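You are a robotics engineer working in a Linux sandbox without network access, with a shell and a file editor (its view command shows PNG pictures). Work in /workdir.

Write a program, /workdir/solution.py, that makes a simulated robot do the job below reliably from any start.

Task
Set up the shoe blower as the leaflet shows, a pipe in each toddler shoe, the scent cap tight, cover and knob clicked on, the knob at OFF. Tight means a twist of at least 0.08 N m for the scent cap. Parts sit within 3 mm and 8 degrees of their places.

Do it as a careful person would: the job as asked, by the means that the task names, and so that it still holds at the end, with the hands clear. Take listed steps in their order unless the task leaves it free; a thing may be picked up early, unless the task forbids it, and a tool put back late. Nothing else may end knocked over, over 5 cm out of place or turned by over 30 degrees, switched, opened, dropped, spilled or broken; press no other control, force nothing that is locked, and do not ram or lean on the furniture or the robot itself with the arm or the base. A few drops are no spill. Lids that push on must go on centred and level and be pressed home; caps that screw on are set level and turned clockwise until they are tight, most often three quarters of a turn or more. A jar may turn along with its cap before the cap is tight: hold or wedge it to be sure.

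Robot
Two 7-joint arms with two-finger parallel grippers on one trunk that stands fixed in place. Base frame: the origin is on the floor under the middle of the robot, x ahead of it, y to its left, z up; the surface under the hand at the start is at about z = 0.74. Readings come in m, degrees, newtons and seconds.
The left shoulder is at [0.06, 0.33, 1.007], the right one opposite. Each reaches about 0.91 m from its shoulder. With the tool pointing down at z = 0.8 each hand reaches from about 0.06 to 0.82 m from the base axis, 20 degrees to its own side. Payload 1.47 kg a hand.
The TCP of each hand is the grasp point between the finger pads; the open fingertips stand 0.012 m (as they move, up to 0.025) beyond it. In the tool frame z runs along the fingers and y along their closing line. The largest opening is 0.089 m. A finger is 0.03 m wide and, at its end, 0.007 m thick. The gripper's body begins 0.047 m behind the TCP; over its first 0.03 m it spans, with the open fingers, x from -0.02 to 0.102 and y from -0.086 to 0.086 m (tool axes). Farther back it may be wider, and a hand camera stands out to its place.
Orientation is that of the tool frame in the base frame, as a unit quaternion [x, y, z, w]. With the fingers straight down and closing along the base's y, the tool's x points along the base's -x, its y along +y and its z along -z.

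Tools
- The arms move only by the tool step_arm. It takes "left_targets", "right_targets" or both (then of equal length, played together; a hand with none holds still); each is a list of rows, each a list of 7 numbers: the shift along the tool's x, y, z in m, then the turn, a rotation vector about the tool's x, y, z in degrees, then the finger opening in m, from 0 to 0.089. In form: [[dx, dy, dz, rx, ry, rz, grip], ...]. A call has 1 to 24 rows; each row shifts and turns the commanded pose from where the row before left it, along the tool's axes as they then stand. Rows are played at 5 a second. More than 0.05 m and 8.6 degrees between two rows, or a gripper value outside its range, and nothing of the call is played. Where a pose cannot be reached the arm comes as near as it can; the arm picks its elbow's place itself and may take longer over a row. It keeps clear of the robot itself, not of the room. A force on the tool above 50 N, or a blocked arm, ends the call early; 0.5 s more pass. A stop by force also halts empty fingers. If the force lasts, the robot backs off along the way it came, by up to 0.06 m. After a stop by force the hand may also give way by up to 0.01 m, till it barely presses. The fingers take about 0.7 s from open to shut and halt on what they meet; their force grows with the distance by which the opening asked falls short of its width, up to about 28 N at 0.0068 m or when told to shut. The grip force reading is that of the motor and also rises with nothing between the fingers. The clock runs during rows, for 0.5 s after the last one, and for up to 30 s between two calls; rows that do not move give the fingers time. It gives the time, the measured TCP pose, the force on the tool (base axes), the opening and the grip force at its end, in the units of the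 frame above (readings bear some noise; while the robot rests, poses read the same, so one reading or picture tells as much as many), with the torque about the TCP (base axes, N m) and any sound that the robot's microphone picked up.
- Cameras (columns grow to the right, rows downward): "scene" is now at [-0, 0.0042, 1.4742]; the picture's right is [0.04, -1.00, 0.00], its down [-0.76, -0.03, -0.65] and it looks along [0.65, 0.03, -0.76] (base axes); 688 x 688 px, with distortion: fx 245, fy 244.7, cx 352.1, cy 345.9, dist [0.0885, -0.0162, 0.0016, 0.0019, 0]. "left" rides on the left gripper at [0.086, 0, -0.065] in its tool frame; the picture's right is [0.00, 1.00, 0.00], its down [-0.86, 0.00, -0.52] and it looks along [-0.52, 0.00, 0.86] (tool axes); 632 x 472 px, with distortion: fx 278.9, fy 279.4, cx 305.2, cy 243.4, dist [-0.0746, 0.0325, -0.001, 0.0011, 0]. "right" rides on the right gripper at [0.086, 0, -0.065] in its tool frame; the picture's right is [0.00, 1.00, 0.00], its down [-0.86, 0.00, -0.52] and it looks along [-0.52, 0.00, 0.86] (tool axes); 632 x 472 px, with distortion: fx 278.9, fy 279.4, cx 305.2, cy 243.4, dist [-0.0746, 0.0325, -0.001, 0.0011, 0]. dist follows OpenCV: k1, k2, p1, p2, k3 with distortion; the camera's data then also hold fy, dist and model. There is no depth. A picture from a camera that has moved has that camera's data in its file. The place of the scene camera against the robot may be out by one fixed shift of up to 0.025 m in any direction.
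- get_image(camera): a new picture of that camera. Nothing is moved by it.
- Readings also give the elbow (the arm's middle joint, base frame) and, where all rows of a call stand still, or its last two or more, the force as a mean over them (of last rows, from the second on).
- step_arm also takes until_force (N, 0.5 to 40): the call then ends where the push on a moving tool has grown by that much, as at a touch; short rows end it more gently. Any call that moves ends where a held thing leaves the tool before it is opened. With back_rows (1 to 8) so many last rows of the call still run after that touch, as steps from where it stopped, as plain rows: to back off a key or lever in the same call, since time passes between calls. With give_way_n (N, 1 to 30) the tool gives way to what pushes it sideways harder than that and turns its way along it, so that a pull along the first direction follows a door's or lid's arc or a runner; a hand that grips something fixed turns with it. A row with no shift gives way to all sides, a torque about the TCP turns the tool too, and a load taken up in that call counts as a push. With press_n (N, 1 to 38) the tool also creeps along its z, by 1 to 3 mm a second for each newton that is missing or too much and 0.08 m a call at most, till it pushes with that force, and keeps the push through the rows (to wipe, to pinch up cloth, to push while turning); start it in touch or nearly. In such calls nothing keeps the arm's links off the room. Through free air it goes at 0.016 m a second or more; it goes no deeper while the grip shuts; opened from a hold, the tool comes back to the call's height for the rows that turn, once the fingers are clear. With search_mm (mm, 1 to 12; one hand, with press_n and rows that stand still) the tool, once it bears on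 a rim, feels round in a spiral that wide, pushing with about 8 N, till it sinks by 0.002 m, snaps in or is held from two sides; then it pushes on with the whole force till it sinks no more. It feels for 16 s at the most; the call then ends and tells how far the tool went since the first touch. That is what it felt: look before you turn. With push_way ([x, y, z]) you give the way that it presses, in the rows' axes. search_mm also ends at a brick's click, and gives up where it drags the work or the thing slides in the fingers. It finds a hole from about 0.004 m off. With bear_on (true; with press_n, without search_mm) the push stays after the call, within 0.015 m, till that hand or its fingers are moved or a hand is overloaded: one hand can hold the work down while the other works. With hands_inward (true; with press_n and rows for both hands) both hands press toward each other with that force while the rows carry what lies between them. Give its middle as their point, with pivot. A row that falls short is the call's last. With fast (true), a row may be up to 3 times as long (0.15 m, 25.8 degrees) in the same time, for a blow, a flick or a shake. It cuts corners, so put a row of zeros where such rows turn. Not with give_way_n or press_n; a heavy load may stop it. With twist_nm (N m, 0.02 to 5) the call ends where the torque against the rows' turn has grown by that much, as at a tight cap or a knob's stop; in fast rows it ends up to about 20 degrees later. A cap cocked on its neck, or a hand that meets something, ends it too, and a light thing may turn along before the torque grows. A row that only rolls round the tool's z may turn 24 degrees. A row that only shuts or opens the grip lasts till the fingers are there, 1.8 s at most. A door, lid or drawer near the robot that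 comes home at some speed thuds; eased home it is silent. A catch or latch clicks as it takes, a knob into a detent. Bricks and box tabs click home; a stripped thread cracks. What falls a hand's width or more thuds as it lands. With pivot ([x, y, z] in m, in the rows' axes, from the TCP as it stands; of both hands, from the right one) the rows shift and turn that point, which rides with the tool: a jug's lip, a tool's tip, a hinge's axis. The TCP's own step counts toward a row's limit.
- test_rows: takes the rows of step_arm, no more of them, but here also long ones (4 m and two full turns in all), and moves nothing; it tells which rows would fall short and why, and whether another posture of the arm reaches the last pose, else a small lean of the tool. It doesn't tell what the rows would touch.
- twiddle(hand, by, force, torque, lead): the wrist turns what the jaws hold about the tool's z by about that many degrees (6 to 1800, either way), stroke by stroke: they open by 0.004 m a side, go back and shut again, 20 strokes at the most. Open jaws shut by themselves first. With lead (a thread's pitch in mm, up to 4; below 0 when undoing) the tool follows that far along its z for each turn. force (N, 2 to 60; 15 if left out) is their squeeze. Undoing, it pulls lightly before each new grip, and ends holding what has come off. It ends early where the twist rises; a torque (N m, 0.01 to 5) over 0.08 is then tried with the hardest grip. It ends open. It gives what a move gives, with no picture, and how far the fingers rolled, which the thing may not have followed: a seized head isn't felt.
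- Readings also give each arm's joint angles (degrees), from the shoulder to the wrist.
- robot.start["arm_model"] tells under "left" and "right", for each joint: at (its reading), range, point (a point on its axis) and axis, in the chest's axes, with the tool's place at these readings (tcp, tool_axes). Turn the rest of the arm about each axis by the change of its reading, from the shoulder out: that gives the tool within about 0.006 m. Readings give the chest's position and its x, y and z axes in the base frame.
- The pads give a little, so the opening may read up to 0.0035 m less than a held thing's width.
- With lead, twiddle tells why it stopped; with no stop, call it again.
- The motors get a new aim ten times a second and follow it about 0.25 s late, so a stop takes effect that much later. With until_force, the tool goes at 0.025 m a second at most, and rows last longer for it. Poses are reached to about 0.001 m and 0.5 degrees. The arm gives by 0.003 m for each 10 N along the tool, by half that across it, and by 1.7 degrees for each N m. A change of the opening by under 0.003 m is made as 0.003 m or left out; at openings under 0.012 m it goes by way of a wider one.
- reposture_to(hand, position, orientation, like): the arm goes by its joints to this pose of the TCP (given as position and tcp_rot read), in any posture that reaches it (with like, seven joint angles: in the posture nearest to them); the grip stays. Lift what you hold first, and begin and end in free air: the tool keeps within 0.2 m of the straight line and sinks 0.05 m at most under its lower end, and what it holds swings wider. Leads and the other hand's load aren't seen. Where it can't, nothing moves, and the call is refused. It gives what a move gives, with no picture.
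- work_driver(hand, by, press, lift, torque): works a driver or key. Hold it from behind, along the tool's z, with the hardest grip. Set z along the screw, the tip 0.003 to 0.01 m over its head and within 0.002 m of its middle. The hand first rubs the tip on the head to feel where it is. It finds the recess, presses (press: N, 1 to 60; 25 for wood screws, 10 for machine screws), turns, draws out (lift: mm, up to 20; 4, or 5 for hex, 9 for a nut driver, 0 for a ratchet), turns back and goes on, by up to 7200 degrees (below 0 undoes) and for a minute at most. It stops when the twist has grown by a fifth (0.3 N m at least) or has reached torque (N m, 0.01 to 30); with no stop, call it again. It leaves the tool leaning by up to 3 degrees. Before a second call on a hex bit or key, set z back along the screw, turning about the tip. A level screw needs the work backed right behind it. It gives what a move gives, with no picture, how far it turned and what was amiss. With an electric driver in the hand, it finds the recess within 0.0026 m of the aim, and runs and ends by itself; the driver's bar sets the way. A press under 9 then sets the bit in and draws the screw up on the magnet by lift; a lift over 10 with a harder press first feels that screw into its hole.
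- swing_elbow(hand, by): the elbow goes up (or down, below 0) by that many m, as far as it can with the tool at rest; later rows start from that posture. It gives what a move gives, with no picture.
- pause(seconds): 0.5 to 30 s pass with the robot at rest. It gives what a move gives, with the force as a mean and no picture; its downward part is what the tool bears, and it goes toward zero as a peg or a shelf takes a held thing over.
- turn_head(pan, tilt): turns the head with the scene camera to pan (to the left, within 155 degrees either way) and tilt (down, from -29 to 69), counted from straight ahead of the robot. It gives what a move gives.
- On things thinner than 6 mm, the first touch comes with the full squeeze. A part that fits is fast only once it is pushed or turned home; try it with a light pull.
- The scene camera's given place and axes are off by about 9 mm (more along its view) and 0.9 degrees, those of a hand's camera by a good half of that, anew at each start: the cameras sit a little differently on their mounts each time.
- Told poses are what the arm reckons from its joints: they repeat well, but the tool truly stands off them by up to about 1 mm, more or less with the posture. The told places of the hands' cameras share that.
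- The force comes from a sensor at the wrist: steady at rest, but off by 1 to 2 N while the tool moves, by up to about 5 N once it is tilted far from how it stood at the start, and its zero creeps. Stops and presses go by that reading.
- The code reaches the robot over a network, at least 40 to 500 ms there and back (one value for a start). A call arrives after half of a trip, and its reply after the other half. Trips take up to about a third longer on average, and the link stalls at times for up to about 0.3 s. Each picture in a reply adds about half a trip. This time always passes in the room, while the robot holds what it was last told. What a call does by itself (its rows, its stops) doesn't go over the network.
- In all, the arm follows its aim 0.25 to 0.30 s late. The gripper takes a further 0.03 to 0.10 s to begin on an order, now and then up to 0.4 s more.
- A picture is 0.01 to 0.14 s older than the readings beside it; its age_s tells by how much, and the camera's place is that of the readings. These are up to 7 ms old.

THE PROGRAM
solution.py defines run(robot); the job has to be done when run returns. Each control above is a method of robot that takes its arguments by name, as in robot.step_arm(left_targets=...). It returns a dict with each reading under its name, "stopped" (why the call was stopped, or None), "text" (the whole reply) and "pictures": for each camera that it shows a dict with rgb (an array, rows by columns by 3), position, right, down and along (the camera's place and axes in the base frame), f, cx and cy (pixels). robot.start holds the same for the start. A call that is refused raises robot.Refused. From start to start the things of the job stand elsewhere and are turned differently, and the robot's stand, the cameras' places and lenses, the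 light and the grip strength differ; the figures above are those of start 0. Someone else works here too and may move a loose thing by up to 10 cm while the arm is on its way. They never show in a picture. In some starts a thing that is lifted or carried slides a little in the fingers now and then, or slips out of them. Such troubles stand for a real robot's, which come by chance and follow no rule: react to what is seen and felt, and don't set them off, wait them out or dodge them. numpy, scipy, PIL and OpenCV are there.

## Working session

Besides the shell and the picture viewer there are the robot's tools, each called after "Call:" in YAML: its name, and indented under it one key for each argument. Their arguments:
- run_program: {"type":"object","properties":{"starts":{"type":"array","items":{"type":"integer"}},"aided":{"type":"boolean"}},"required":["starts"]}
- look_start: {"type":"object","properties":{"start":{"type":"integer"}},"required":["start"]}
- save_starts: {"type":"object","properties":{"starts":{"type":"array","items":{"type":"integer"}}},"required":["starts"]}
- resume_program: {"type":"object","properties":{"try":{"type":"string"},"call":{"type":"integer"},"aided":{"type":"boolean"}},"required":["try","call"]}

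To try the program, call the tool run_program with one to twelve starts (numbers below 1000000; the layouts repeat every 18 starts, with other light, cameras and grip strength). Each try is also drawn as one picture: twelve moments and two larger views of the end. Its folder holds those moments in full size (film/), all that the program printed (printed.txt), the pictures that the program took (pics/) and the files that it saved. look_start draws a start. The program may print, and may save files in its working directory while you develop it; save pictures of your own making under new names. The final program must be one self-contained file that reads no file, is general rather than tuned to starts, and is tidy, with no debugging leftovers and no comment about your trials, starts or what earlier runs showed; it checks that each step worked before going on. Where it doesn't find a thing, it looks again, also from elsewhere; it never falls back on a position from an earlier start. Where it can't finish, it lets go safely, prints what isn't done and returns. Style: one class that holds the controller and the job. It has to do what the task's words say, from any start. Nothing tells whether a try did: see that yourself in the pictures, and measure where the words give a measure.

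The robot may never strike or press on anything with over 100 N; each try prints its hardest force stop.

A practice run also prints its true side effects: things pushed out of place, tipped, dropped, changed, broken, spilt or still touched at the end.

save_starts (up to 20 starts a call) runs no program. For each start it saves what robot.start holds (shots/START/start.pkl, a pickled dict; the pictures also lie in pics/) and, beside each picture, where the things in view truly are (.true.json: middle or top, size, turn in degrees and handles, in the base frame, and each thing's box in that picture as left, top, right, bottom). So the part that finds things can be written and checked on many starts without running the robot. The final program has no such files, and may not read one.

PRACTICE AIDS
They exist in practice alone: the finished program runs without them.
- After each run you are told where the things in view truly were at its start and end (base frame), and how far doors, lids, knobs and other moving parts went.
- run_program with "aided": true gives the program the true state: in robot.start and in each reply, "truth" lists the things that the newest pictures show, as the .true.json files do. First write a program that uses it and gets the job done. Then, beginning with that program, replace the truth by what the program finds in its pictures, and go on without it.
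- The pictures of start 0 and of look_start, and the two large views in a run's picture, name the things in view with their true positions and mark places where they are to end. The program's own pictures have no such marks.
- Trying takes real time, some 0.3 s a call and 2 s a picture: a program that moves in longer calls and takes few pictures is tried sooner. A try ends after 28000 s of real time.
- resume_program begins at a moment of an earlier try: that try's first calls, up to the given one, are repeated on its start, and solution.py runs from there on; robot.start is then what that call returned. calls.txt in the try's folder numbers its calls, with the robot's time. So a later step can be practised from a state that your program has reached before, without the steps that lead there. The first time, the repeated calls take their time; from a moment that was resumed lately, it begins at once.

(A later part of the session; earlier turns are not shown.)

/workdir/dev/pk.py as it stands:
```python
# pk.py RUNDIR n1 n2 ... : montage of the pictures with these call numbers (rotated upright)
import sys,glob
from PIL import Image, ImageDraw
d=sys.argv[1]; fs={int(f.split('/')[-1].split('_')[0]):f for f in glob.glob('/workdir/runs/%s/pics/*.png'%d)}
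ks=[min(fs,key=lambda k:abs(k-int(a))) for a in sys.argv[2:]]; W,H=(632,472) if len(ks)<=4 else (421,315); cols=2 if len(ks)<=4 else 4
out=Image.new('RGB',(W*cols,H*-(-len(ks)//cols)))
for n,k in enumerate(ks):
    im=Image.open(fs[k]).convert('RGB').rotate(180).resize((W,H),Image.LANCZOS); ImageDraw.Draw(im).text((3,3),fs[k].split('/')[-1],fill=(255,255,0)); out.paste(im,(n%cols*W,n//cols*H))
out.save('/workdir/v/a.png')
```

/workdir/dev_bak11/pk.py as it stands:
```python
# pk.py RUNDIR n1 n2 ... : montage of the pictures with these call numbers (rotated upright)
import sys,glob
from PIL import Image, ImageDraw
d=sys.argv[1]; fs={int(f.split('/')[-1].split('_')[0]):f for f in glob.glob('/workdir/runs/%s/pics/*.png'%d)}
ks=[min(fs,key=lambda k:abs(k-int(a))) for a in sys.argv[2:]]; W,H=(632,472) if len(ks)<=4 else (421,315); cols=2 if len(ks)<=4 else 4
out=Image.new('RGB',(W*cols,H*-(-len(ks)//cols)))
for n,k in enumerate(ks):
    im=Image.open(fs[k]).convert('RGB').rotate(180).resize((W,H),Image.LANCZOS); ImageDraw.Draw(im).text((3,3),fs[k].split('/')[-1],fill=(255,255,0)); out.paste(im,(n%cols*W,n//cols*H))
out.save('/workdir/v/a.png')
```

```bash
cd /workdir && sed -n 278,672p solution.py
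```

```text
def make_view(picture):
    """An undistorted picture with the told place of its camera."""
    lens = np.array([[picture["f"], 0, picture["cx"]], [0, picture.get("fy", picture["f"]), picture["cy"]], [0, 0, 1.0]])
    height, width = picture["rgb"].shape[:2]
    u, v = cv2.initUndistortRectifyMap(lens, np.array(picture.get("dist", np.zeros(5)), float), None, lens,
                                       (width, height), cv2.CV_32FC1)
    rgb = cv2.remap(np.asarray(picture["rgb"], np.float32), u, v, cv2.INTER_CUBIC, borderMode=cv2.BORDER_REPLICATE)
    axes = Rotation.from_matrix(np.column_stack([picture["right"], picture["down"], picture["along"]])).as_matrix()
    told = pose_of(picture["position"], axes)
    valid = (u > 2) & (u < width - 3) & (v > 2) & (v < height - 3)
    valid[:3] = valid[-3:] = valid[:, :3] = valid[:, -3:] = False
    return Record(rgb=cv2.GaussianBlur(np.clip(rgb, 0, 255), (0, 0), 0.7), valid=valid, told=told, lens=lens)


def correct(view, errors):
    """Allows for a camera's errors: three shifts, three turns, two focal lengths and the picture's centre."""
    view.pose = view.told @ twist(errors[:6])
    view.focal, view.centre = view.lens.diagonal()[:2] * (1 + errors[6:8]), view.lens[:2, 2] + errors[8:]


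def settle_view(view, errors, white):
    """Completes a view with its camera's true place, its tones and the gripper's shape in it."""
    correct(view, errors)
    view.white = np.float32(white)
    view.tone = tones(view.rgb / view.white)
    blocks = [apply(view.tool, BOX * (high - low + 2) * MM + (low - 1) * MM) for low, high in hand_blocks(view.opening)]
    view.hand, clear = np.concatenate(blocks), view.valid.astype(np.uint8)
    for corners in blocks:
        pixels, depth = project(view, corners.reshape(-1, 3))
        if np.sum(depth > 5 * MM) > 3:
            cv2.fillConvexPoly(clear, cv2.convexHull(np.clip(pixels[depth > 5 * MM], -3000, 3000).astype(np.int32)), 0)
    view.clear = clear > 0
    return view


def tones(colours):
    """Two measures of hue and one of light."""
    red, green, blue = np.moveaxis(np.log(colours + 0.06, dtype=np.float32), -1, 0)
    return np.stack([red - green, blue - green, np.maximum(np.maximum(red, green), blue)], -1)


def likeness(tone, paint):
    """How well tones suit paints, from 0 to 1."""
    red, blue, play, dark, bright = np.moveaxis(PALETTE[paint], -1, 0)
    beyond = np.maximum(np.maximum(dark - tone[..., 2], tone[..., 2] - bright), 0) / 0.12
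    play = play + 0.09 * np.maximum(-1.25 - tone[..., 2], 0)
    return (1 + (((tone[..., 0] - red) ** 2 + (tone[..., 1] - blue) ** 2) / play ** 2 + beyond ** 2) ** 2 / 8) ** -1


def project(view, points):
    local = (points - view.pose[:3, 3]) @ view.pose[:3, :3]
    return local[..., :2] / np.maximum(local[..., 2:], 1e-3) * view.focal + view.centre, local[..., 2]


def shows(view, point):
    """Whether a point lies well within a picture, and near enough."""
    pixel, depth = project(view, point)
    return bool(0.05 < depth < 0.5 and np.all(np.abs(pixel - view.centre) < 0.8 * view.centre))


def lookup(image, pixels):
    """Nearest values of an image; pixels outside it take the border's."""
    column = np.clip(np.rint(pixels[..., 0]), 0, image.shape[1] - 1).astype(np.intp)
    return image[np.clip(np.rint(pixels[..., 1]), 0, image.shape[0] - 1).astype(np.intp), column]


def hidden(view, points, triangles, margin=0.8 * MM):
    """Which points lie behind any of the triangles."""
    pixels, depth = project(view, points)
    corners, far = project(view, triangles)
    low, high = corners.min(1), corners.max(1)
    edge1, edge2 = corners[:, 1] - corners[:, 0], corners[:, 2] - corners[:, 0]
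    area = edge1[:, 0] * edge2[:, 1] - edge1[:, 1] * edge2[:, 0]
    near = np.flatnonzero((far.min(1) > 5 * MM) & (area < -1e-6) & (high > pixels.min(0, initial=1e9)).all(1)
                          & (low < pixels.max(0, initial=-1e9)).all(1))
    u, v = pixels[:, :1], pixels[:, 1:]
    i, j = np.nonzero((u >= low[near, 0]) & (u <= high[near, 0]) & (v >= low[near, 1]) & (v <= high[near, 1]))
    j = near[j]
    offset = pixels[i] - corners[j, 0]
    s = (offset[:, 0] * edge2[j, 1] - offset[:, 1] * edge2[j, 0]) / area[j]
    t = (offset[:, 1] * edge1[j, 0] - offset[:, 0] * edge1[j, 1]) / area[j]
    nearness = (1 - s - t) / far[j, 0] + s / far[j, 1] + t / far[j, 2]
    covered = (s >= 0) & (t >= 0) & (s + t <= 1) & (nearness * (depth[i] - margin) > 1)
    return np.bincount(i[covered], minlength=len(points)) > 0


def outline(view, mesh, pose, screens=()):
    """The visible edge samples of a mesh: pixels, directions across them and the paints on both sides."""
    eye = apply(inverse(pose), view.pose[None, :3, 3])
    facing = np.einsum("nsj,nj->ns", mesh.sides, eye - mesh.points) > 0
    index = np.flatnonzero((facing[:, 0] != facing[:, 1]) | (facing[:, 0] & mesh.sharp))
    points = apply(pose, mesh.points[index])
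    pixels, depth = project(view, points)
    keep = lookup(view.valid, pixels) & (depth > 0.03)
    keep[keep] = ~hidden(view, points[keep], np.concatenate([apply(pose, mesh.triangles), view.hand, *screens]))
    index, points, pixels = index[keep], points[keep], pixels[keep]
    along = (project(view, points + 1e-4 * mesh.tangents[index] @ pose[:3, :3].T)[0] - pixels) / 1e-4
    return Record(index=index, points=points, pixels=pixels, across=unit(along) @ [[0, -1], [1, 0]],
                  coats=np.where(facing[index], mesh.coats[index], ANY),
                  weight=np.minimum(np.linalg.norm(along, axis=1) * mesh.length[index], 6.0))


def colour_steps(view, line, reach):
    """The strongest steps in colour across each edge sample: their offsets in pixels and their credit."""
    offsets = np.arange(-reach - 3, reach + 3.1)
    grid = line.pixels[:, None] + offsets[:, None] * line.across[:, None]
    sideways = (line.across @ [[0, -1], [1, 0]])[:, None]
    strip = sum(cv2.remap(view.rgb, (grid + k * sideways).astype(np.float32), None, cv2.INTER_LINEAR,
                          borderMode=cv2.BORDER_REPLICATE) for k in (-1.3, 0, 1.3)) / 3
    slope = np.linalg.norm(strip[:, 2:] - strip[:, :-2], axis=2) / 2
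    before, middle, after = slope[:, 1:-3], slope[:, 2:-2], slope[:, 3:-1]
    place = offsets[3:-3] + np.clip((before - after) / np.minimum(before + after - 2 * middle, -1e-6) / 2, -0.5, 0.5)
    credit = (middle >= before) * (middle > after) * middle ** 2 / (middle ** 2 + 3.5 ** 2)
    tone = tones(strip / view.white)
    credit *= ((0.2 + 0.8 * likeness(tone[:, 5:-1], line.coats[:, :1]))
               * (0.2 + 0.8 * likeness(tone[:, 1:-5], line.coats[:, 1:])))
    best = np.argsort(-credit, axis=1)[:, :4]
    return np.take_along_axis(place, best, 1), np.take_along_axis(credit, best, 1)


def motion_across(view, line, pivot):
    """Pixels that the samples move across their edges for a shift and a turn about the pivot."""
    local = (line.points - view.pose[:3, 3]) @ view.pose[:3, :3]
    lateral = line.across * view.focal / local[:, 2:]
    push = np.column_stack([lateral, -np.sum(lateral * local[:, :2], 1) / local[:, 2]]) @ view.pose[:3, :3].T
    return np.column_stack([push, np.cross(line.points - pivot, push)])


def step_toward(rows, blur, doubt, drift):
    """The change of some values that draws edge samples onto the steps near them.

    rows hold the samples' motions for each value, their weights and their steps; drift is the change made so far.
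    """
    motion, weight, places, credit = map(np.concatenate, zip(*rows))
    stiffness, change = np.diag(1 / np.square(doubt)), np.zeros(len(doubt))
    for narrowing in (1.0, 1.0, 0.8, 0.8, 0.6, 0.6):
        share = credit * np.exp(-0.5 * ((places - (motion @ change)[:, None]) / (blur * narrowing)) ** 2)
        total = share.sum(1) + 1e-9
        weighted = motion.T * (weight / (6 * blur ** 2) * total / (total + 0.25))
        change = np.linalg.solve(weighted @ motion + stiffness,
                                 weighted @ ((share * places).sum(1) / total) - stiffness @ drift)
    return change


def fit(mesh, pose, views, screens, doubt, blurs=(4.0, 2.0, 1.0), axes=np.eye(3)):
    """Moves a mesh until its edges lie on the pictures' edges.

    screens are triangles that may hide it; doubt is that in the first pose, along and about the given axes.
    """
    first, middle, axes = pose, mesh.skin.mean(0, keepdims=True), np.kron(np.eye(2), axes)
    for blur in blurs:
        pivot = apply(pose, middle)[0]
        lines = [(view, outline(view, mesh, pose, screens)) for view in views]
        rows = [(motion_across(view, line, pivot) @ axes, line.weight, *colour_steps(view, line, int(2.5 * blur) + 1))
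                for view, line in lines if len(line.weight)]
        if rows:
            drift = np.r_[pivot - apply(first, middle)[0], Rotation.from_matrix(pose[:3, :3] @ first[:3, :3].T).as_rotvec()]
            pose = shift(pivot) @ twist(axes @ step_toward(rows, blur, doubt, drift @ axes)) @ shift(-pivot) @ pose
    return pose


def agreement(mesh, pose, views, screens):
    """How well the pictures bear out a pose, from 0 to 1."""
    edges, seen, colour, skin = 0.0, 1e-9, 0.0, 1e-9
    every = slice(None, None, len(mesh.skin) // 250 + 1)
    points, normals, paints = apply(pose, mesh.skin[every]), mesh.normals[every] @ pose[:3, :3].T, mesh.paints[every]
    for view in views:
        line = outline(view, mesh, pose, screens)
        if len(line.weight) == 0:
            continue
        places, credit = colour_steps(view, line, 3)
        edges += line.weight @ np.max(credit * np.exp(-0.5 * (places / 1.2) ** 2), 1)
        seen += line.weight.sum()
        pixels, depth = project(view, points)
        weight = (np.sum(normals * unit(view.pose[:3, 3] - points), 1)
                  * lookup(view.valid, pixels) * (paints != ANY) / depth ** 2)
        shown = np.flatnonzero((weight > 0) & (depth > 0.03))
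        shown = shown[~hidden(view, points[shown], np.concatenate([apply(pose, mesh.triangles), view.hand, *screens]))]
        colour += weight[shown] @ likeness(lookup(view.tone, pixels[shown]), paints[shown])
        skin += weight[shown].sum()
    return edges / (seen + 60) * np.sqrt(colour / skin)


def imprint(view, mesh, pose, screens):
    """The mesh with its edges where a picture shows them, plus the screened ones: it finds the thing from that side."""
    line = outline(view, mesh, pose)
    if len(line.weight) == 0:
        return mesh
    screened = ~np.isin(line.index, outline(view, mesh, pose, screens).index)
    places, credit = colour_steps(view, line, 6)
    credit *= np.exp(-0.5 * (places / 3) ** 2)
    keep, places[screened] = screened | (credit.max(1) > 0.12), 0
    offsets = (np.take_along_axis(places, credit.argmax(1)[:, None], 1)
               * line.across / view.focal * project(view, line.points)[1][:, None])
    points, index = apply(inverse(pose), line.points + offsets @ view.pose[:3, :2].T)[keep], line.index[keep]
    toward = unit(apply(inverse(pose), view.pose[None, :3, 3]) - points)
    return Record(**{**vars(mesh), "triangles": mesh.triangles[:0], "points": points,
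                     "tangents": mesh.tangents[index], "coats": line.coats[keep],
                     "sides": np.stack([toward, toward], 1), "sharp": keep[keep], "length": mesh.length[index]})


def squeezed(mesh, way, share):
    """The mesh with its edges as they lie when a grip takes a share off its width along a direction."""
    return Record(**{**vars(mesh), "points": mesh.points - np.outer((mesh.points - mesh.skin.mean(0)) @ way * share, way)})


def best_fit(mesh, views, screens, guesses):
    """The score and pose of the best fit from some guesses (pose, doubt, blurs); a later one has to be clearly better."""
    best = (-1.0, None)
    for pose, doubt, blurs in guesses:
        pose = fit(mesh, pose, views, screens, doubt, blurs)
        score = agreement(mesh, pose, views, screens)
        if score > 1.12 * best[0]:
            best = (score, pose)
    return best


def held_fit(edges, view, held):
    """Where a part in the fingers lies; any change needs proof, and a slide downward the least."""
    guesses = [(held, HELD, FINE), *[(shift(0, 0, -sag * MM) @ held, SAGGED, FINE) for sag in (4, 8, 12)],
               (held, SLIPPED, WIDE)]
    poses = np.array([fit(edges, pose, [view], [], doubt, blurs, view.tool[:3, :3]) for pose, doubt, blurs in guesses])
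    moves = apply(poses - held, edges.skin).mean(1)
    sags = np.maximum(-moves[:, 2], 0)
    proof = 1 + gap(poses, held)[1] / 40 + np.linalg.norm(moves + np.outer(sags, UP), axis=1) / (25 * MM) + sags / (60 * MM)
    proof[1:] += 0.1
    return poses[np.argmax([agreement(edges, pose, [view], []) for pose in poses] / proof)]


def paint_peaks(views, paint, radius, low, high, most):
    """Places in a box that several pictures show in one paint, the best first."""
    grid = np.stack(np.meshgrid(*[np.arange(a, b, 5 * MM) for a, b in zip(low, high)], indexing="ij"), -1)
    votes, voters = np.zeros((2,) + grid.shape[:3], np.float32)
    for view in views:
        pixels, depth = project(view, grid)
        seen = lookup(view.clear, pixels) & (depth > 0.05) & (depth < 0.6)
        votes += seen * lookup(likeness(view.tone, paint), pixels)
        voters += seen
    share, width = (votes / (voters + 1)) ** 2, radius / (10 * MM)
    strength = gaussian_filter(share, width) - gaussian_filter(share, 2.5 * width)
    peaks = (strength == maximum_filter(strength, 2 * int(width) + 3)) & (strength > 0.01)
    return grid[peaks][np.argsort(-strength[peaks])[:most]]


def rough_scores(mesh, poses, views, width=3.5 * MM):
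    """A quick, forgiving score for many poses: the right paint inside the outline and another colour outside it."""
    edge, every = slice(None, None, len(mesh.points) // 500 + 1), slice(None, None, len(mesh.skin) // 70 + 1)
    points, sides, coats = mesh.points[edge], mesh.sides[edge], mesh.coats[edge]
    skin, normals, paints = mesh.skin[every], mesh.normals[every], mesh.paints[every]
    sums = np.zeros((4, len(poses)))
    for view in views:
        eyes = apply(inverse(poses), view.pose[None, :3, 3])[:, 0]

        def pixels_of(which, local):
            pixels, depth = project(view, np.einsum("nij,nj->ni", poses[which, :3, :3], local) + poses[which, :3, 3])
            return pixels, lookup(view.clear, pixels) * (depth > 0.03) * 0.3 / np.maximum(depth, 0.15)

        facing = np.einsum("pj,nsj->pns", eyes, sides, optimize=True) > np.einsum("nsj,nj->ns", sides, points)
        which, index = np.nonzero(facing[..., 0] != facing[..., 1])
        ray, out = unit(points[index] - eyes[which]), sides[index].sum(1)
        out = unit(out - ray * np.sum(out * ray, 1, keepdims=True)) * width
        (inner, weight), (outer, _) = pixels_of(which, points[index] - out), pixels_of(which, points[index] + out)
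        step = np.sum((lookup(view.rgb, inner) - lookup(view.rgb, outer)) ** 2, 1)
        coat = coats[index, facing[which, index, 1].astype(int)]
        value = likeness(lookup(view.tone, inner), coat) * step / (step + 20.0 ** 2)
        value *= 1 - 0.6 * likeness(lookup(view.tone, outer), coat) * (coat != ANY)
        sums[:2] += [np.bincount(which, w, len(poses)) for w in (weight * value, weight)]
        which, index = np.nonzero((eyes @ normals.T > np.sum(normals * skin, 1)) & (paints != ANY))
        pixels, weight = pixels_of(which, skin[index] - normals[index] * MM)
        sums[2:] += [np.bincount(which, w, len(poses))
                     for w in (weight * likeness(lookup(view.tone, pixels), paints[index]), weight)]
    return (sums[0] / (sums[1] + 20) + 0.1) * sums[2] / (sums[3] + 15)


def likely_poses(kind, views, low, high, most):
    """Rough poses of things of one kind within a box whose bottom is the table, the likeliest first."""
    random = np.random.default_rng(0)
    anchors = paint_peaks(views, kind.paint, kind.radius, low, high, 2 * most + 6)
    if len(anchors) == 0:
        return []
    poses = np.concatenate(shift(anchors)[:, None, None] @ kind.rests)
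    middle = kind.mesh.skin.mean(0)
    for keep, play in ((8, 1.0), (6, 0.7), (5, 0.5), (4, 0.3), (4, 0.0)):
        height = apply(poses, kind.hull)[..., 2].min(-1) - low[2]
        aloft = height > 30 * MM
        poses[..., 2, 3] += np.where(aloft, 0, np.clip(height, 0, 8 * MM) - height)
        scores = rough_scores(kind.mesh, poses.reshape(-1, 4, 4), views).reshape(aloft.shape) * np.where(aloft, 0.7, 1)
        best = np.argsort(-scores.max(1))[:keep * (most + 1)]
        poses = np.take_along_axis(poses[best], np.argsort(-scores[best])[:, :4, None, None], 1)
        if play:
            changes = random.normal(size=(64, 6)) * play * np.repeat([4 * MM, 0.12], 3)
            changes[:4] = 0
            poses = np.tile(poses, (1, 16, 1, 1)) @ shift(middle) @ twist(changes) @ shift(-middle)
    return poses[:, 0]


def turned_to_marks(kind, pose, views):
    """Of the poses with the same outline, the one whose light and dark marks the pictures show.

    A knob on its side counts as having its mark down; its turn is read once it stands again.
    """
    poses = pose @ kind.lookalikes
    credit = np.zeros(len(poses))
    for view, (light, dark, normal, contrast) in product(views, kind.marks):
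        (light, _), (dark, depth) = project(view, apply(poses, light)), project(view, apply(poses, dark))
        facing = poses[:, :3, :3] @ normal @ unit(view.pose[:3, 3] - pose[:3, 3])
        weight = (np.maximum(facing - 0.25, 0)
                  * lookup(view.clear, light).all(1) * lookup(view.clear, dark).all(1) / depth[:, 0] ** 2)
        pale = lookup(view.rgb[..., 1], light).mean(1) if light.size else 0.2 * view.white[1]
        ratio = (pale + 8) / (lookup(view.rgb[..., 1], dark).mean(1) + 8)
        credit += weight * np.tanh((np.log(ratio) / contrast - 1) / 3)
    best = poses[np.argmax(credit)]
    return best @ spin(2, np.degrees(np.arctan2(-best[2, 1], -best[2, 0]))) if kind is KNOB and lean_of(best) > 45 else best


def levelled(kind, pose):
    """The pose turned about the part's middle until its most upright axis is plumb."""
    axis = pose[:3, np.argmax(np.abs(pose[2, :3]))]
    middle = apply(pose, kind.mesh.skin).mean(0)
    return shift(middle) @ pose_of(np.zeros(3), turn_onto(axis * np.sign(axis[2]), UP)) @ shift(-middle) @ pose


def rested(kind, pose, supports):
    """The pose laid flat on the nearest of some heights, if it is nearly so."""
    level = levelled(kind, pose)
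    above = apply(level, kind.hull)[:, 2].min() - np.array(supports)
    for flat in (shift(0, 0, -above[np.argmin(np.abs(above))]) @ level, level):
        if np.linalg.norm(apply(flat, kind.hull) - apply(pose, kind.hull), axis=1).max() < 3 * MM:
            return flat
    return pose


def refined(kind, pose, views, screens):
    """The best fit near a rough pose, and its score."""
    tries = []
    wide = (8.0, 5.0, 3.0, 1.5, 1.0)
    for start, blurs in ((pose, (3.0, 1.5, 1.0)), (pose, wide), (levelled(kind, pose), wide[1:])):
        end = fit(kind.mesh, start, views, screens, LOOSE, blurs)
        tries.append((agreement(kind.mesh, end, views, screens), end))
    return max(tries, key=lambda entry: entry[0])


def without(view, things):
    """The view with these things blotted out."""
    blot = np.zeros(view.clear.shape, np.uint8)
    for thing in things:
        pixels, depth = project(view, apply(thing.pose, thing.kind.mesh.skin))
        column, row = np.rint(pixels[lookup(view.valid, pixels) & (depth > 0.03)]).astype(int).T
        blot[row, column] = 1
    blot = cv2.erode(cv2.dilate(blot, np.ones((11, 11), np.uint8)), np.ones((9, 9), np.uint8))
    return Record(**{**vars(view), "clear": view.clear & (blot == 0)})


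def screens_of(things):
    return [apply(thing.pose, thing.kind.mesh.triangles) for thing in things]


def sunk_into(kind, pose, thing):
    """The share of a part's top and sides that would lie in another thing."""
    points = apply(inverse(thing.pose) @ pose, kind.mesh.skin[kind.mesh.normals @ pose[2, :3] > -0.5][::6])
    distance, nearest = thing.kind.tree.query(points)
    depth = np.sum((thing.kind.mesh.skin[nearest] - points) * thing.kind.mesh.normals[nearest], 1)
    return np.mean((depth > -1.5 * MM) & (distance < np.maximum(4 * MM, 1.5 * depth)))


def seek(kind, views, low, high, known, wanted):
    """Finds up to so many things of one kind within a box, besides the known things."""
    found = []
    while len(found) < wanted:
        count, alike = len(found), [thing for thing in known + found if kind.paint in thing.kind.mesh.paints]
        screens = screens_of(known + found)
        rough = likely_poses(kind, [without(view, alike) for view in views], low, high, wanted - count)
        fits = [fit(kind.mesh, pose, views, screens, LOOSE) for pose in rough
                if all(sunk_into(kind, pose, thing) < 0.5 for thing in alike)]
        scores = np.array([agreement(kind.mesh, pose, views, screens) for pose in fits])
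        for index in np.argsort(-scores):
            if len(found) < wanted and all(sunk_into(kind, fits[index], thing) < 0.2 for thing in known + found):
                score, pose = refined(kind, fits[index], views, screens_of(known + found))
                if score < kind.least * (1.3 if len(found) > count else 1):
                    break
                found.append(Record(kind=kind, pose=turned_to_marks(kind, pose, views), score=score))
        if len(found) == count:
            break
    return found

# ---------------------------------------------------------------- the blower and its parts

SPIGOTS, CUPS = (150, 55, -55, -150), (0, -58, -116, -174)
NECK, SHAFT, SLOT = (62, -20), (62, -140), (62, 125)
DECK, SHOE_X = 45, -123
TABLE, MAT = 0.74, 6 * MM
SUPPORTS = (TABLE, TABLE + 8 * MM)
```

```bash
cd /workdir && python3 dev/pk.py 036_start149 384 400 404 408 && cat dev/r2.py dev/o.py | head -80; sed -n 672,870p solution.py
```

```text
exec(open('/workdir/dev/r1.py').read().split("if __name__=='__main__':\n  for d")[0])
import json
v0=pic('021_start88',134); MOUNT=inverse(v0.tool)@v0.told
def raw(d,f,errors,white,opening):
    p=json.load(open('%s/pics/%s.json'%(d,f))); p['rgb']=np.array(Image.open('%s/pics/%s.png'%(d,f)).convert('RGB'))
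    v=make_view(p); v.tool=v.told@inverse(MOUNT); v.opening=opening; v.name=f; return settle_view(v,errors,white)
def calib(d,hand):
    fs=sorted([f.split('/')[-1][:-5] for f in glob.glob(d+'/pics/*_%s.json'%hand)],key=lambda f:int(f.split('_')[0])); fs=[f for f in fs if int(f.split('_')[0])>0][:4]
    errors,white,views,pose=np.zeros(10),(200,197,180),[],None
    for f in fs:
        views.append(raw(d,f,errors,white,.089))
        if pose is None: pose=spot_blower(views[0])[1]
        errors,pose=calibrate(views,errors,pose,(12,8,5.5,4,2.5,1.5)); white=deck_colour(views,pose); views=[settle_view(v,errors,white) for v in views]
    errors,pose=calibrate(views,errors,pose,(2.5,1.5,1,1)); return errors,white,pose
def cocked(j,v,seat):
    riser=min(j.all_of(RISER),key=lambda t:gap(t.pose,seat.pose)[0]); sc=j.screens(riser)
    home=best_fit(RISER.mesh,[v],sc,[(seat.pose,ROCK,FINE)])[0]
    leans=seat.pose@spin(2,np.arange(0,360,60))@shift(0,0,-5*MM)@spin(1,22)@shift(0,0,17*MM)
    s,p=best_fit(RISER.mesh,[v],sc,[(T,LOOSE,WIDE[1:]) for T in leans])
    return home,s,lean_of(p),np.linalg.norm((p@shift(0,0,.025)-seat.pose)[:2,3])*1e3
if __name__=='__main__':
    d='/workdir/runs/032_start141'; errors,white,pose=calib(d,'right'); print(pose[:3,3])
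    for f,h in (('1176_right',.04),('1180_right',.0215)):
        v=raw(d,f,errors,white,.0195); v.things=[Record(kind=BLOWER,pose=pose)]; j=fake(v); seat=j.seats[8]
        j.things+=[Record(kind=RISER,pose=seat.pose),Record(kind=PIPE,pose=shift(0,0,h)@j.seats[16].pose)]
        j.anchor(v,seat.pose[:3,3]+.05*UP); t=time.time(); print(f,score(j,v,seat),cocked(j,v,seat),time.time()-t)
import pickle, glob, os, time, sys
exec(''.join(open('/workdir/dev/'+f).read() for f in ['p0_head.py','p1_kin.py','p2_mesh.py','p3_vision.py','p4_things.py','p5_plan.py','p6_job.py','dbg.py']))
from PIL import Image, ImageDraw
_s=open('/workdir/dev/dv.py').read(); exec(_s[_s.index('def overlay'):_s.index('def shapefit')])
def rundir(r): return sorted(glob.glob('/workdir/runs/%s'%(r if '_' in str(r) else '*_start%s'%r)))[-1]
def pic(r,n):
    p=pickle.load(open(rundir(r)+'/p%03d.pkl'%n,'rb')); p['rgb']=cv2.imdecode(p['rgb'],1); S=p['snap']; h=p['camera']; st=S['state']
    v=make_view(p); v.tool=pose_of(st[h+'_position'],Rotation.from_quat(st[h+'_tcp_rot']).as_matrix()); v.opening=st[h+'_gripper_width']; v.side=h
    settle_view(v,S['errors'][h],S['white'][h]); v.name='%s p%d'%(r,n); v.truth=p['truth']; v.state=st
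    v.things=[Record(kind=KIND[k],pose=T) for k,T in S['things']]; v.held=None
    if S['load']: v.held=v.things[S['load']['index']]; v.hold=S['load']['hold']; v.held.pose=v.tool@v.hold
    return v
def others(v,t): return screens_of([k for k in v.things if k is not t])
def nearest(v,kind=None):
    c=apply(v.tool,np.array([[0,0,.04]]))[0]; return min([t for t in v.things if t.kind not in (BLOWER,TRAY) and kind in (None,t.kind.name)],key=lambda t:np.linalg.norm(t.pose[:3,3]-c))
def show(items,size=330,cols=4,gain=1.3):
    ims=[]
    for r,n,*k in items:
        v=pic(r,n); t=v.held or nearest(v,*k); ims.append(overlay(v,[(t.kind.mesh,t.pose)],size=size,pad=30,gain=gain,screens=others(v,t)))
    row(ims,cols=cols)
def full(items,cols=2,marks=True):
    ims=[]
    for r,n in items:
        v=pic(r,n); im=np.clip(v.rgb,0,255).astype(np.uint8).copy()
        for t in v.things*marks:
            for p in outline(v,t.kind.mesh,t.pose,others(v,t)).pixels: cv2.circle(im,(int(p[0]*16),int(p[1]*16)),8,(255,0,255),-1,cv2.LINE_AA,4)
        im=Image.fromarray(im[::-1,::-1]); ImageDraw.Draw(im).text((2,2),v.name,fill=(255,255,0)); ims.append(im)
    row(ims,cols=cols)
if __name__=='__main__' and len(sys.argv)>2 and sys.argv[0].endswith('o.py'):
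    (full if sys.argv[1]=='f' else show)([(a.split(':')[0],int(a.split(':')[1]),*a.split(':')[2:]) for a in sys.argv[2:]])


def blower_mesh():
    rounding = [(55.2 + 4.7 * np.cos(a), 205.1 + 4.7 * np.cos(a), 40.3 + 4.7 * np.sin(a))
                for a in np.radians([0, 30, 60, 90])]
    body = casing([(59.9, 209.8, 6), *rounding, (0, 0, DECK)], CREAM, (31.4, 0), 6 * MM)
    spigots = [lathe([(10.85, DECK), (10.85, 62.4), (9.5, 64.7), (0, 64.7)], BLACK, (0, y)) for y in SPIGOTS]
    neck = lathe([(16.45, DECK), (16.45, 70.7), (12.45, 70.7), (12.45, DECK)], BLACK, NECK)
    slot = casing([(10.8, 43.7, DECK), (10.8, 43.7, 72), (7.6, 40.5, 72), (7.6, 40.5, DECK)], BLACK, SLOT)
    side = [(-41.4, 0), (-45.1, 16.8), (-65.3, 26), (-105.9, 26), (-154, 33.6), (-190.9, 27.3), (-204.8, 0)]
    sole = np.array(side + [(x, -y) for x, y in side[-2:0:-1]])
    outlines = [stroke(sole + (0, y), 6.4, 4.1, PINK if y > 0 else SKY) for y in SPIGOTS]
    return joined(body, neck, slot, *spigots, *outlines)


def reach_of(opening):
    """How far the finger tips stand beyond the tool's centre."""
    return np.sqrt(0.055 ** 2 - (opening / 2 - 0.0085) ** 2) - 0.0297


def hand_blocks(opening):
    """The fingers, their links and the gripper's body as boxes in the tool frame."""
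    half, end = opening / 2 / MM, reach_of(opening) / MM
    finger = ((15, 0, 7, 0, 42), (10, 7, 13, 12, 42), (15, -2, 20, 36, 56), (17, 0, 32, 49, 75),
              (15, 25, 42 - 0.11 * half, 57 + 0.18 * half, 85), (12, 25, 52 - 0.22 * half, 65 + 0.3 * half, 100))
    boxes = [((-x, side * (half + inner), end - back), (x, side * (half + outer), end - front))
             for side in (1, -1) for x, inner, outer, front, back in finger]
    return np.sort(boxes + [((-37, -52, -160), (37, 52, -47))], axis=1)


def tips_mesh(opening):
    """The finger tips as the hand's camera sees them against the room."""
    half, end = opening / 2 / MM, reach_of(opening) / MM
    mesh = joined(*[loft([oblong(x, y, end - back, (0, side * (half + out)))
                          for x, y, out, back in ((10.4, 7, 4.9, 36), (14.55, 3.85, 3.7, 1.6), (0, 0, 3.7, 1.6))], BLACK)
                    for side in (1, -1)])
    mesh.sharp[:] = False
    return mesh


def pipe_mesh():
    """A U of tube: its bar runs from the origin along -x, with the plug below the origin and the nozzle at the far end."""
    plug = [(np.eye(4), radius, z)
            for radius, z in ((0, -41.5), (10.7, -41.5), (10.7, -25), (13.9, -25), (13.9, -20), (10.5, -20))]
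    bends = [(shift(x, 0, -15) @ spin(1, -first - angle) @ shift(15, 0, 0), 10.5, 0)
             for x, first in ((-15, 0), (-70, 90)) for angle in range(0, 91, 15)]
    nozzle = [(shift(-85, 0, 0) @ spin(1, 180), radius, z)
              for radius, z in ((10.5, 35.5), (10.5, 43), (7.3, 49.5), (5.9, 71), (0, 71))]
    rings = [apply(frame, circle(radius, z, corners=20)) for frame, radius, z in plug + bends + nozzle]
    return loft(rings, [GREY] * (len(rings) - 5) + [ORANGE] * 4)


def shoe_mesh(paint):
    """A shoe with its toe toward +x."""
    rings = np.array([mirrored(np.column_stack(ring)) for ring in (
        ((-77.5, -72, -53.5, -28, -2, 28, 55, 73, 77.5),
         (0, 13, 18.5, 21, 24.5, 28, 22, 9, 0), [0] * 9),
        ((-78.5, -73.5, -53.5, -28, -2, 28, 56, 75, 78),
         (0, 13.5, 20, 20, 23.5, 27.5, 24, 11, 0), (8.5, 8, 8, 10, 10, 10, 9, 10, 10)),
        ((-76, -70.5, -54, -30, -4, 26, 51, 70, 73),
         (0, 12.5, 19.5, 21, 22.5, 26, 21.5, 10.5, 0), (28, 28, 26, 28, 28, 24, 21, 20, 19)),
        ((-73, -68, -54, -34, -10, 8, 22, 31, 33),
         (0, 12, 17, 17, 16, 14.5, 11, 6, 0), (48, 47, 44, 44, 46, 43, 39, 38, 38)),
        ((-71, -67, -54, -33.5, -14, -12, -16, -18, -19),
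         (0, 12, 18.5, 19, 13, 14, 10, 5.5, 0), (53, 53, 49, 46, 52, 55, 57.5, 59.5, 60)))])
    body = loft([rings[0] * (1, 0, 1), *rings, rings[-1] * (0.5, 0, 0) + (-20, 0, 25)],
                [ANY, WHITE, paint, paint, paint, ANY], 4 * MM)
    body.sharp = (body.coats[:, 0] != body.coats[:, 1]) & ((body.points[:, 2] < 0.03) | (body.points[:, 0] > -0.02))
    return joined(body, cord(np.roll(rings[-1], 8, 0)[:17], 2.3, WHITE))


def filter_mesh():
    profile = ((0, 0, -6.8), (34.7, 17.6, -6.8), (39.9, 22.4, -6.8), (39.9, 22.4, 6.8), (34.7, 17.6, 6.8), (0, 0, 6.8))
    return loft([np.roll(oblong(*ring), 1, 1) for ring in profile], [WHITE, AZURE, AZURE, AZURE, WHITE])


def make_kind(name, mesh, count=1, paint=ANY, anchors=((0, 0, 0),), radius=12, leans=((0, 0), (90, 0)), period=180,
              least=0.3, lookalikes=(np.eye(4),), marks=()):
    """A kind of part and how to find it.

    anchors are points amid the paint that it is sought by, leans are turns about x and y that it may rest at, and
    marks (light points, dark points, their normal, their contrast) tell its lookalike poses apart.
    """
    headings = spin(2, np.arange(0, period, 15))[:, None]
    rests = np.array([np.concatenate(headings @ spin(0, x) @ spin(1, y) @ shift(np.multiply(anchors, -MM)))
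                      for x, y in leans])
    corners = mesh.triangles.reshape(-1, 3)
    ways = np.array([way for way in product((-1, -0.4, 0, 0.4, 1), repeat=3) if any(way)])
    return Record(name=name, mesh=mesh, count=count, paint=paint, radius=radius * MM, rests=rests, least=least,
                  lookalikes=np.array(lookalikes),
                  hull=corners[np.unique(np.argmax(corners @ ways.T, 0))], tree=cKDTree(mesh.skin),
                  marks=[(np.multiply(light, MM), np.multiply(dark, MM), normal, contrast)
                         for light, dark, normal, contrast in marks])


def lattice(xs, ys, zs):
    return np.array(list(product(xs, ys, zs)), float)


BLOWER = make_kind("blower", blower_mesh())
CARTRIDGE = make_kind("cartridge", lathe([(0, -21), (10.75, -21), (11.85, -18), (11.85, 18), (10.75, 21), (0, 21)], GREEN),
                      1, GREEN, lattice([0], [0], [-8, 0, 8]), least=0.35)
FILTER = make_kind("filter", filter_mesh(), 1, AZURE, lattice([0], range(-32, 33, 16), [14]),
                   leans=((0, 0), (0, 90), (0, -90)), least=0.25)
KNOB = make_kind("knob", lathe([(0, -9.7), (15.8, -9.7), (15.8, 5), (14.85, 9.9), (0, 9.9)], RED), 1, RED, period=360,
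                 lookalikes=np.concatenate(spin(0, [0, 180])[:, None] @ spin(2, np.arange(0, 360, 1.5))),
                 marks=[(lattice(range(4, 14), (-0.7, 0, 0.7), [10.5]), lattice(range(4, 12), (-6, 6), [9.9]), UP, 0.2)])
CAP = make_kind("cap", lathe([(0, -15), (20, -15), (20, 15), (0, 15)], GREEN), 1, GREEN, radius=18, least=0.35,
                lookalikes=spin(0, [0, 180]), marks=[(circle(18.7, -15), circle(13, -15), -UP, 0.15)])
COVER = make_kind("cover", block((-13.9, -46.9, -14.5), (13.9, 46.9, 14.5), SLATE),
                  1, SLATE, lattice([0], range(-32, 33, 16), [0]), 16,
                  leans=[(0, 0)], least=0.4, lookalikes=spin(1, [0, 90, 180, 270]),
                  marks=[(lattice((-5, 0, 5), np.arange(-31.5, 32, 7), [14.5]),
                          lattice((-5, 0, 5), range(-35, 36, 7), [14.5]), UP, 0.06),
                         (np.zeros((0, 3)), lattice((-5, 0, 5), range(-35, 36, 7), [-14.5]), -UP, 0.6)])
RISER = make_kind("riser", lathe([(11.2, -25), (15, -25), (15, 25), (11.2, 25), (11.2, -25)], [CREAM, CREAM, CREAM, ANY]),
                  4, CREAM, lattice([0], [0], [-8, 0, 8]), 15, least=0.4)
RED_SHOE, BLUE_SHOE = (make_kind(name, shoe_mesh(paint), 2, paint, lattice((0, 15, 30, 45), [0], [27]), 28,
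                                 ((0, 0), (90, 0), (-90, 0)), 360, 0.23)
                       for name, paint in (("red shoe", RED), ("blue shoe", BLUE)))
PIPE = make_kind("pipe", pipe_mesh(), 4, ORANGE, [(-85, 0, -52)], 9,
                 list(product((0, -30, 30, -60, 60, -90, 90), (0, 20, -20))), 360)
TRAY = make_kind("tray", joined(block((-299.3, -199.7, 0), (29.2, 29, 8), ANY, 5 * MM),
                                *[lathe([(15, 8), (15, 45), (11.5, 45), (11.5, 8)], [GREY, GREY, ANY], (0, y))
                                  for y in CUPS]))
SHOES = (RED_SHOE, BLUE_SHOE)
PARTS = (*SHOES, RISER, FILTER, CAP, CARTRIDGE, KNOB, PIPE, COVER)


def spot_blower(view):
    """The blower's rough pose, from the pink and blue outlines on its mat, and how well they match."""
    def sharpened(warmth):
        return (gaussian_filter(warmth, 1.6) - gaussian_filter(warmth, 5)).astype(np.float32)

    cell, half, mesh = 3 * MM, 80, BLOWER.mesh
    xs, ys = np.arange(0.1, 1.1, cell), np.arange(-0.7, 0.7, cell)
    grid = np.stack(np.meshgrid(xs, ys, [TABLE + MAT], indexing="ij"), -1)[:, :, 0]
    pixels, depth = project(view, grid)
    tone = lookup(view.tone, pixels)
    warmth = sharpened(np.clip(tone[..., 0] - tone[..., 1], -0.4, 0.4) * lookup(view.clear, pixels) * (depth > 0.05))
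    energy = cv2.matchTemplate(warmth ** 2, np.ones((2 * half + 1,) * 2, np.float32), cv2.TM_CCORR)
    printed, best = np.isin(mesh.paints, (PINK, SKY)), (-1.0, None)
    for yaw in range(-60, 61, 3):
        frame = spin(2, yaw) @ shift(-SHOE_X * MM, 0, 0)
        row, column = np.rint(apply(frame, mesh.skin[printed])[:, :2] / cell + half).astype(int).T
        pattern = np.zeros((2 * half + 1,) * 2)
        pattern[row, column] = np.where(mesh.paints[printed] == PINK, 1, -1)
        pattern = sharpened(pattern)
        matches = cv2.matchTemplate(warmth, pattern / np.linalg.norm(pattern), cv2.TM_CCORR) / np.sqrt(energy + 0.013)
        _, match, _, (column, row) = cv2.minMaxLoc(matches)
        if match > best[0]:
            best = (match, shift(*grid[row + half, column + half, :2], TABLE) @ frame)
    return best


def spot_tray(views, things):
    """The tray, from the pipes that still stand in its cups; a list of one or none."""
    screens, tries = screens_of(things), []
    standing = [thing.pose for thing in things if thing.kind is PIPE and tilt_of(thing.pose) < 5]
    for pipe, y in product(standing[:2], CUPS):
        pose = shift(*pipe[:2, 3], TABLE) @ spin(2, yaw_of(pipe)) @ shift(0, -y * MM, 0)
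        pose = fit(TRAY.mesh, pose, views, screens, SLID, (6.0, 3.0, 1.5))
        tries.append(Record(kind=TRAY, pose=pose, score=agreement(TRAY.mesh, pose, views, screens)))
    return sorted((tray for tray in tries if tray.score > TRAY.least), key=lambda tray: -tray.score)[:1]


def deck_colour(views, pose):
    """The colour of the blower's top, which serves as white."""
    points, colours = apply(pose, lattice((22, 28, 34, 40), range(-195, 196, 10), [DECK]) * MM), []
    for view in views:
        pixels, depth = project(view, points)
        colours.append(lookup(view.rgb, pixels)[lookup(view.clear, pixels) & (depth > 0.05)])
    return np.percentile(np.concatenate(colours), 65, axis=0)


def calibrate(views, errors, pose, blurs, screens=()):
    """Finds a camera's errors (of its place and lens), and where the blower stands, from its edges and the finger tips'."""
    doubt = np.r_[[10 * MM] * 3, [0.012] * 3, 0.01, 0.01, 2.5, 2.5, 0.05, 0.05, 0.1 * MM, 2e-4, 2e-4, 0.01]
    first, values = shift(*pose[:2, 3], TABLE) @ spin(2, yaw_of(pose)), np.r_[errors, np.zeros(6)]
    for blur in blurs:
        pose, rows = first @ twist(values[10:]), []
        for view in views:
            correct(view, values[:10])
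            bare = Record(**{**vars(view), "hand": view.hand[:0]})
            lines = [(outline(view, BLOWER.mesh, pose, screens), 1)]
            lines += [(outline(bare, tips_mesh(view.opening), view.tool), 0)] * (blur < 5)
            for line, fixed in lines:
                if len(line.weight):
                    motion = np.c_[-motion_across(view, line, view.pose[:3, 3]) @ np.kron(np.eye(2), view.pose[:3, :3]),
                                   (line.pixels - view.centre) * line.across, line.across,
                                   motion_across(view, line, pose[:3, 3]) @ np.kron(np.eye(2), pose[:3, :3]) * fixed]
                    rows.append((motion, line.weight, *colour_steps(view, line, int(2.5 * blur) + 1)))
        values += step_toward(rows, blur, doubt, values)
    return values[:10], first @ twist(values[10:])

# ---------------------------------------------------------------- grasps

PITCHES = (-40, -30, -20, -10, 0, 10, 20, 30)
ROUND = spin(2, np.arange(0, 360, 15))
```

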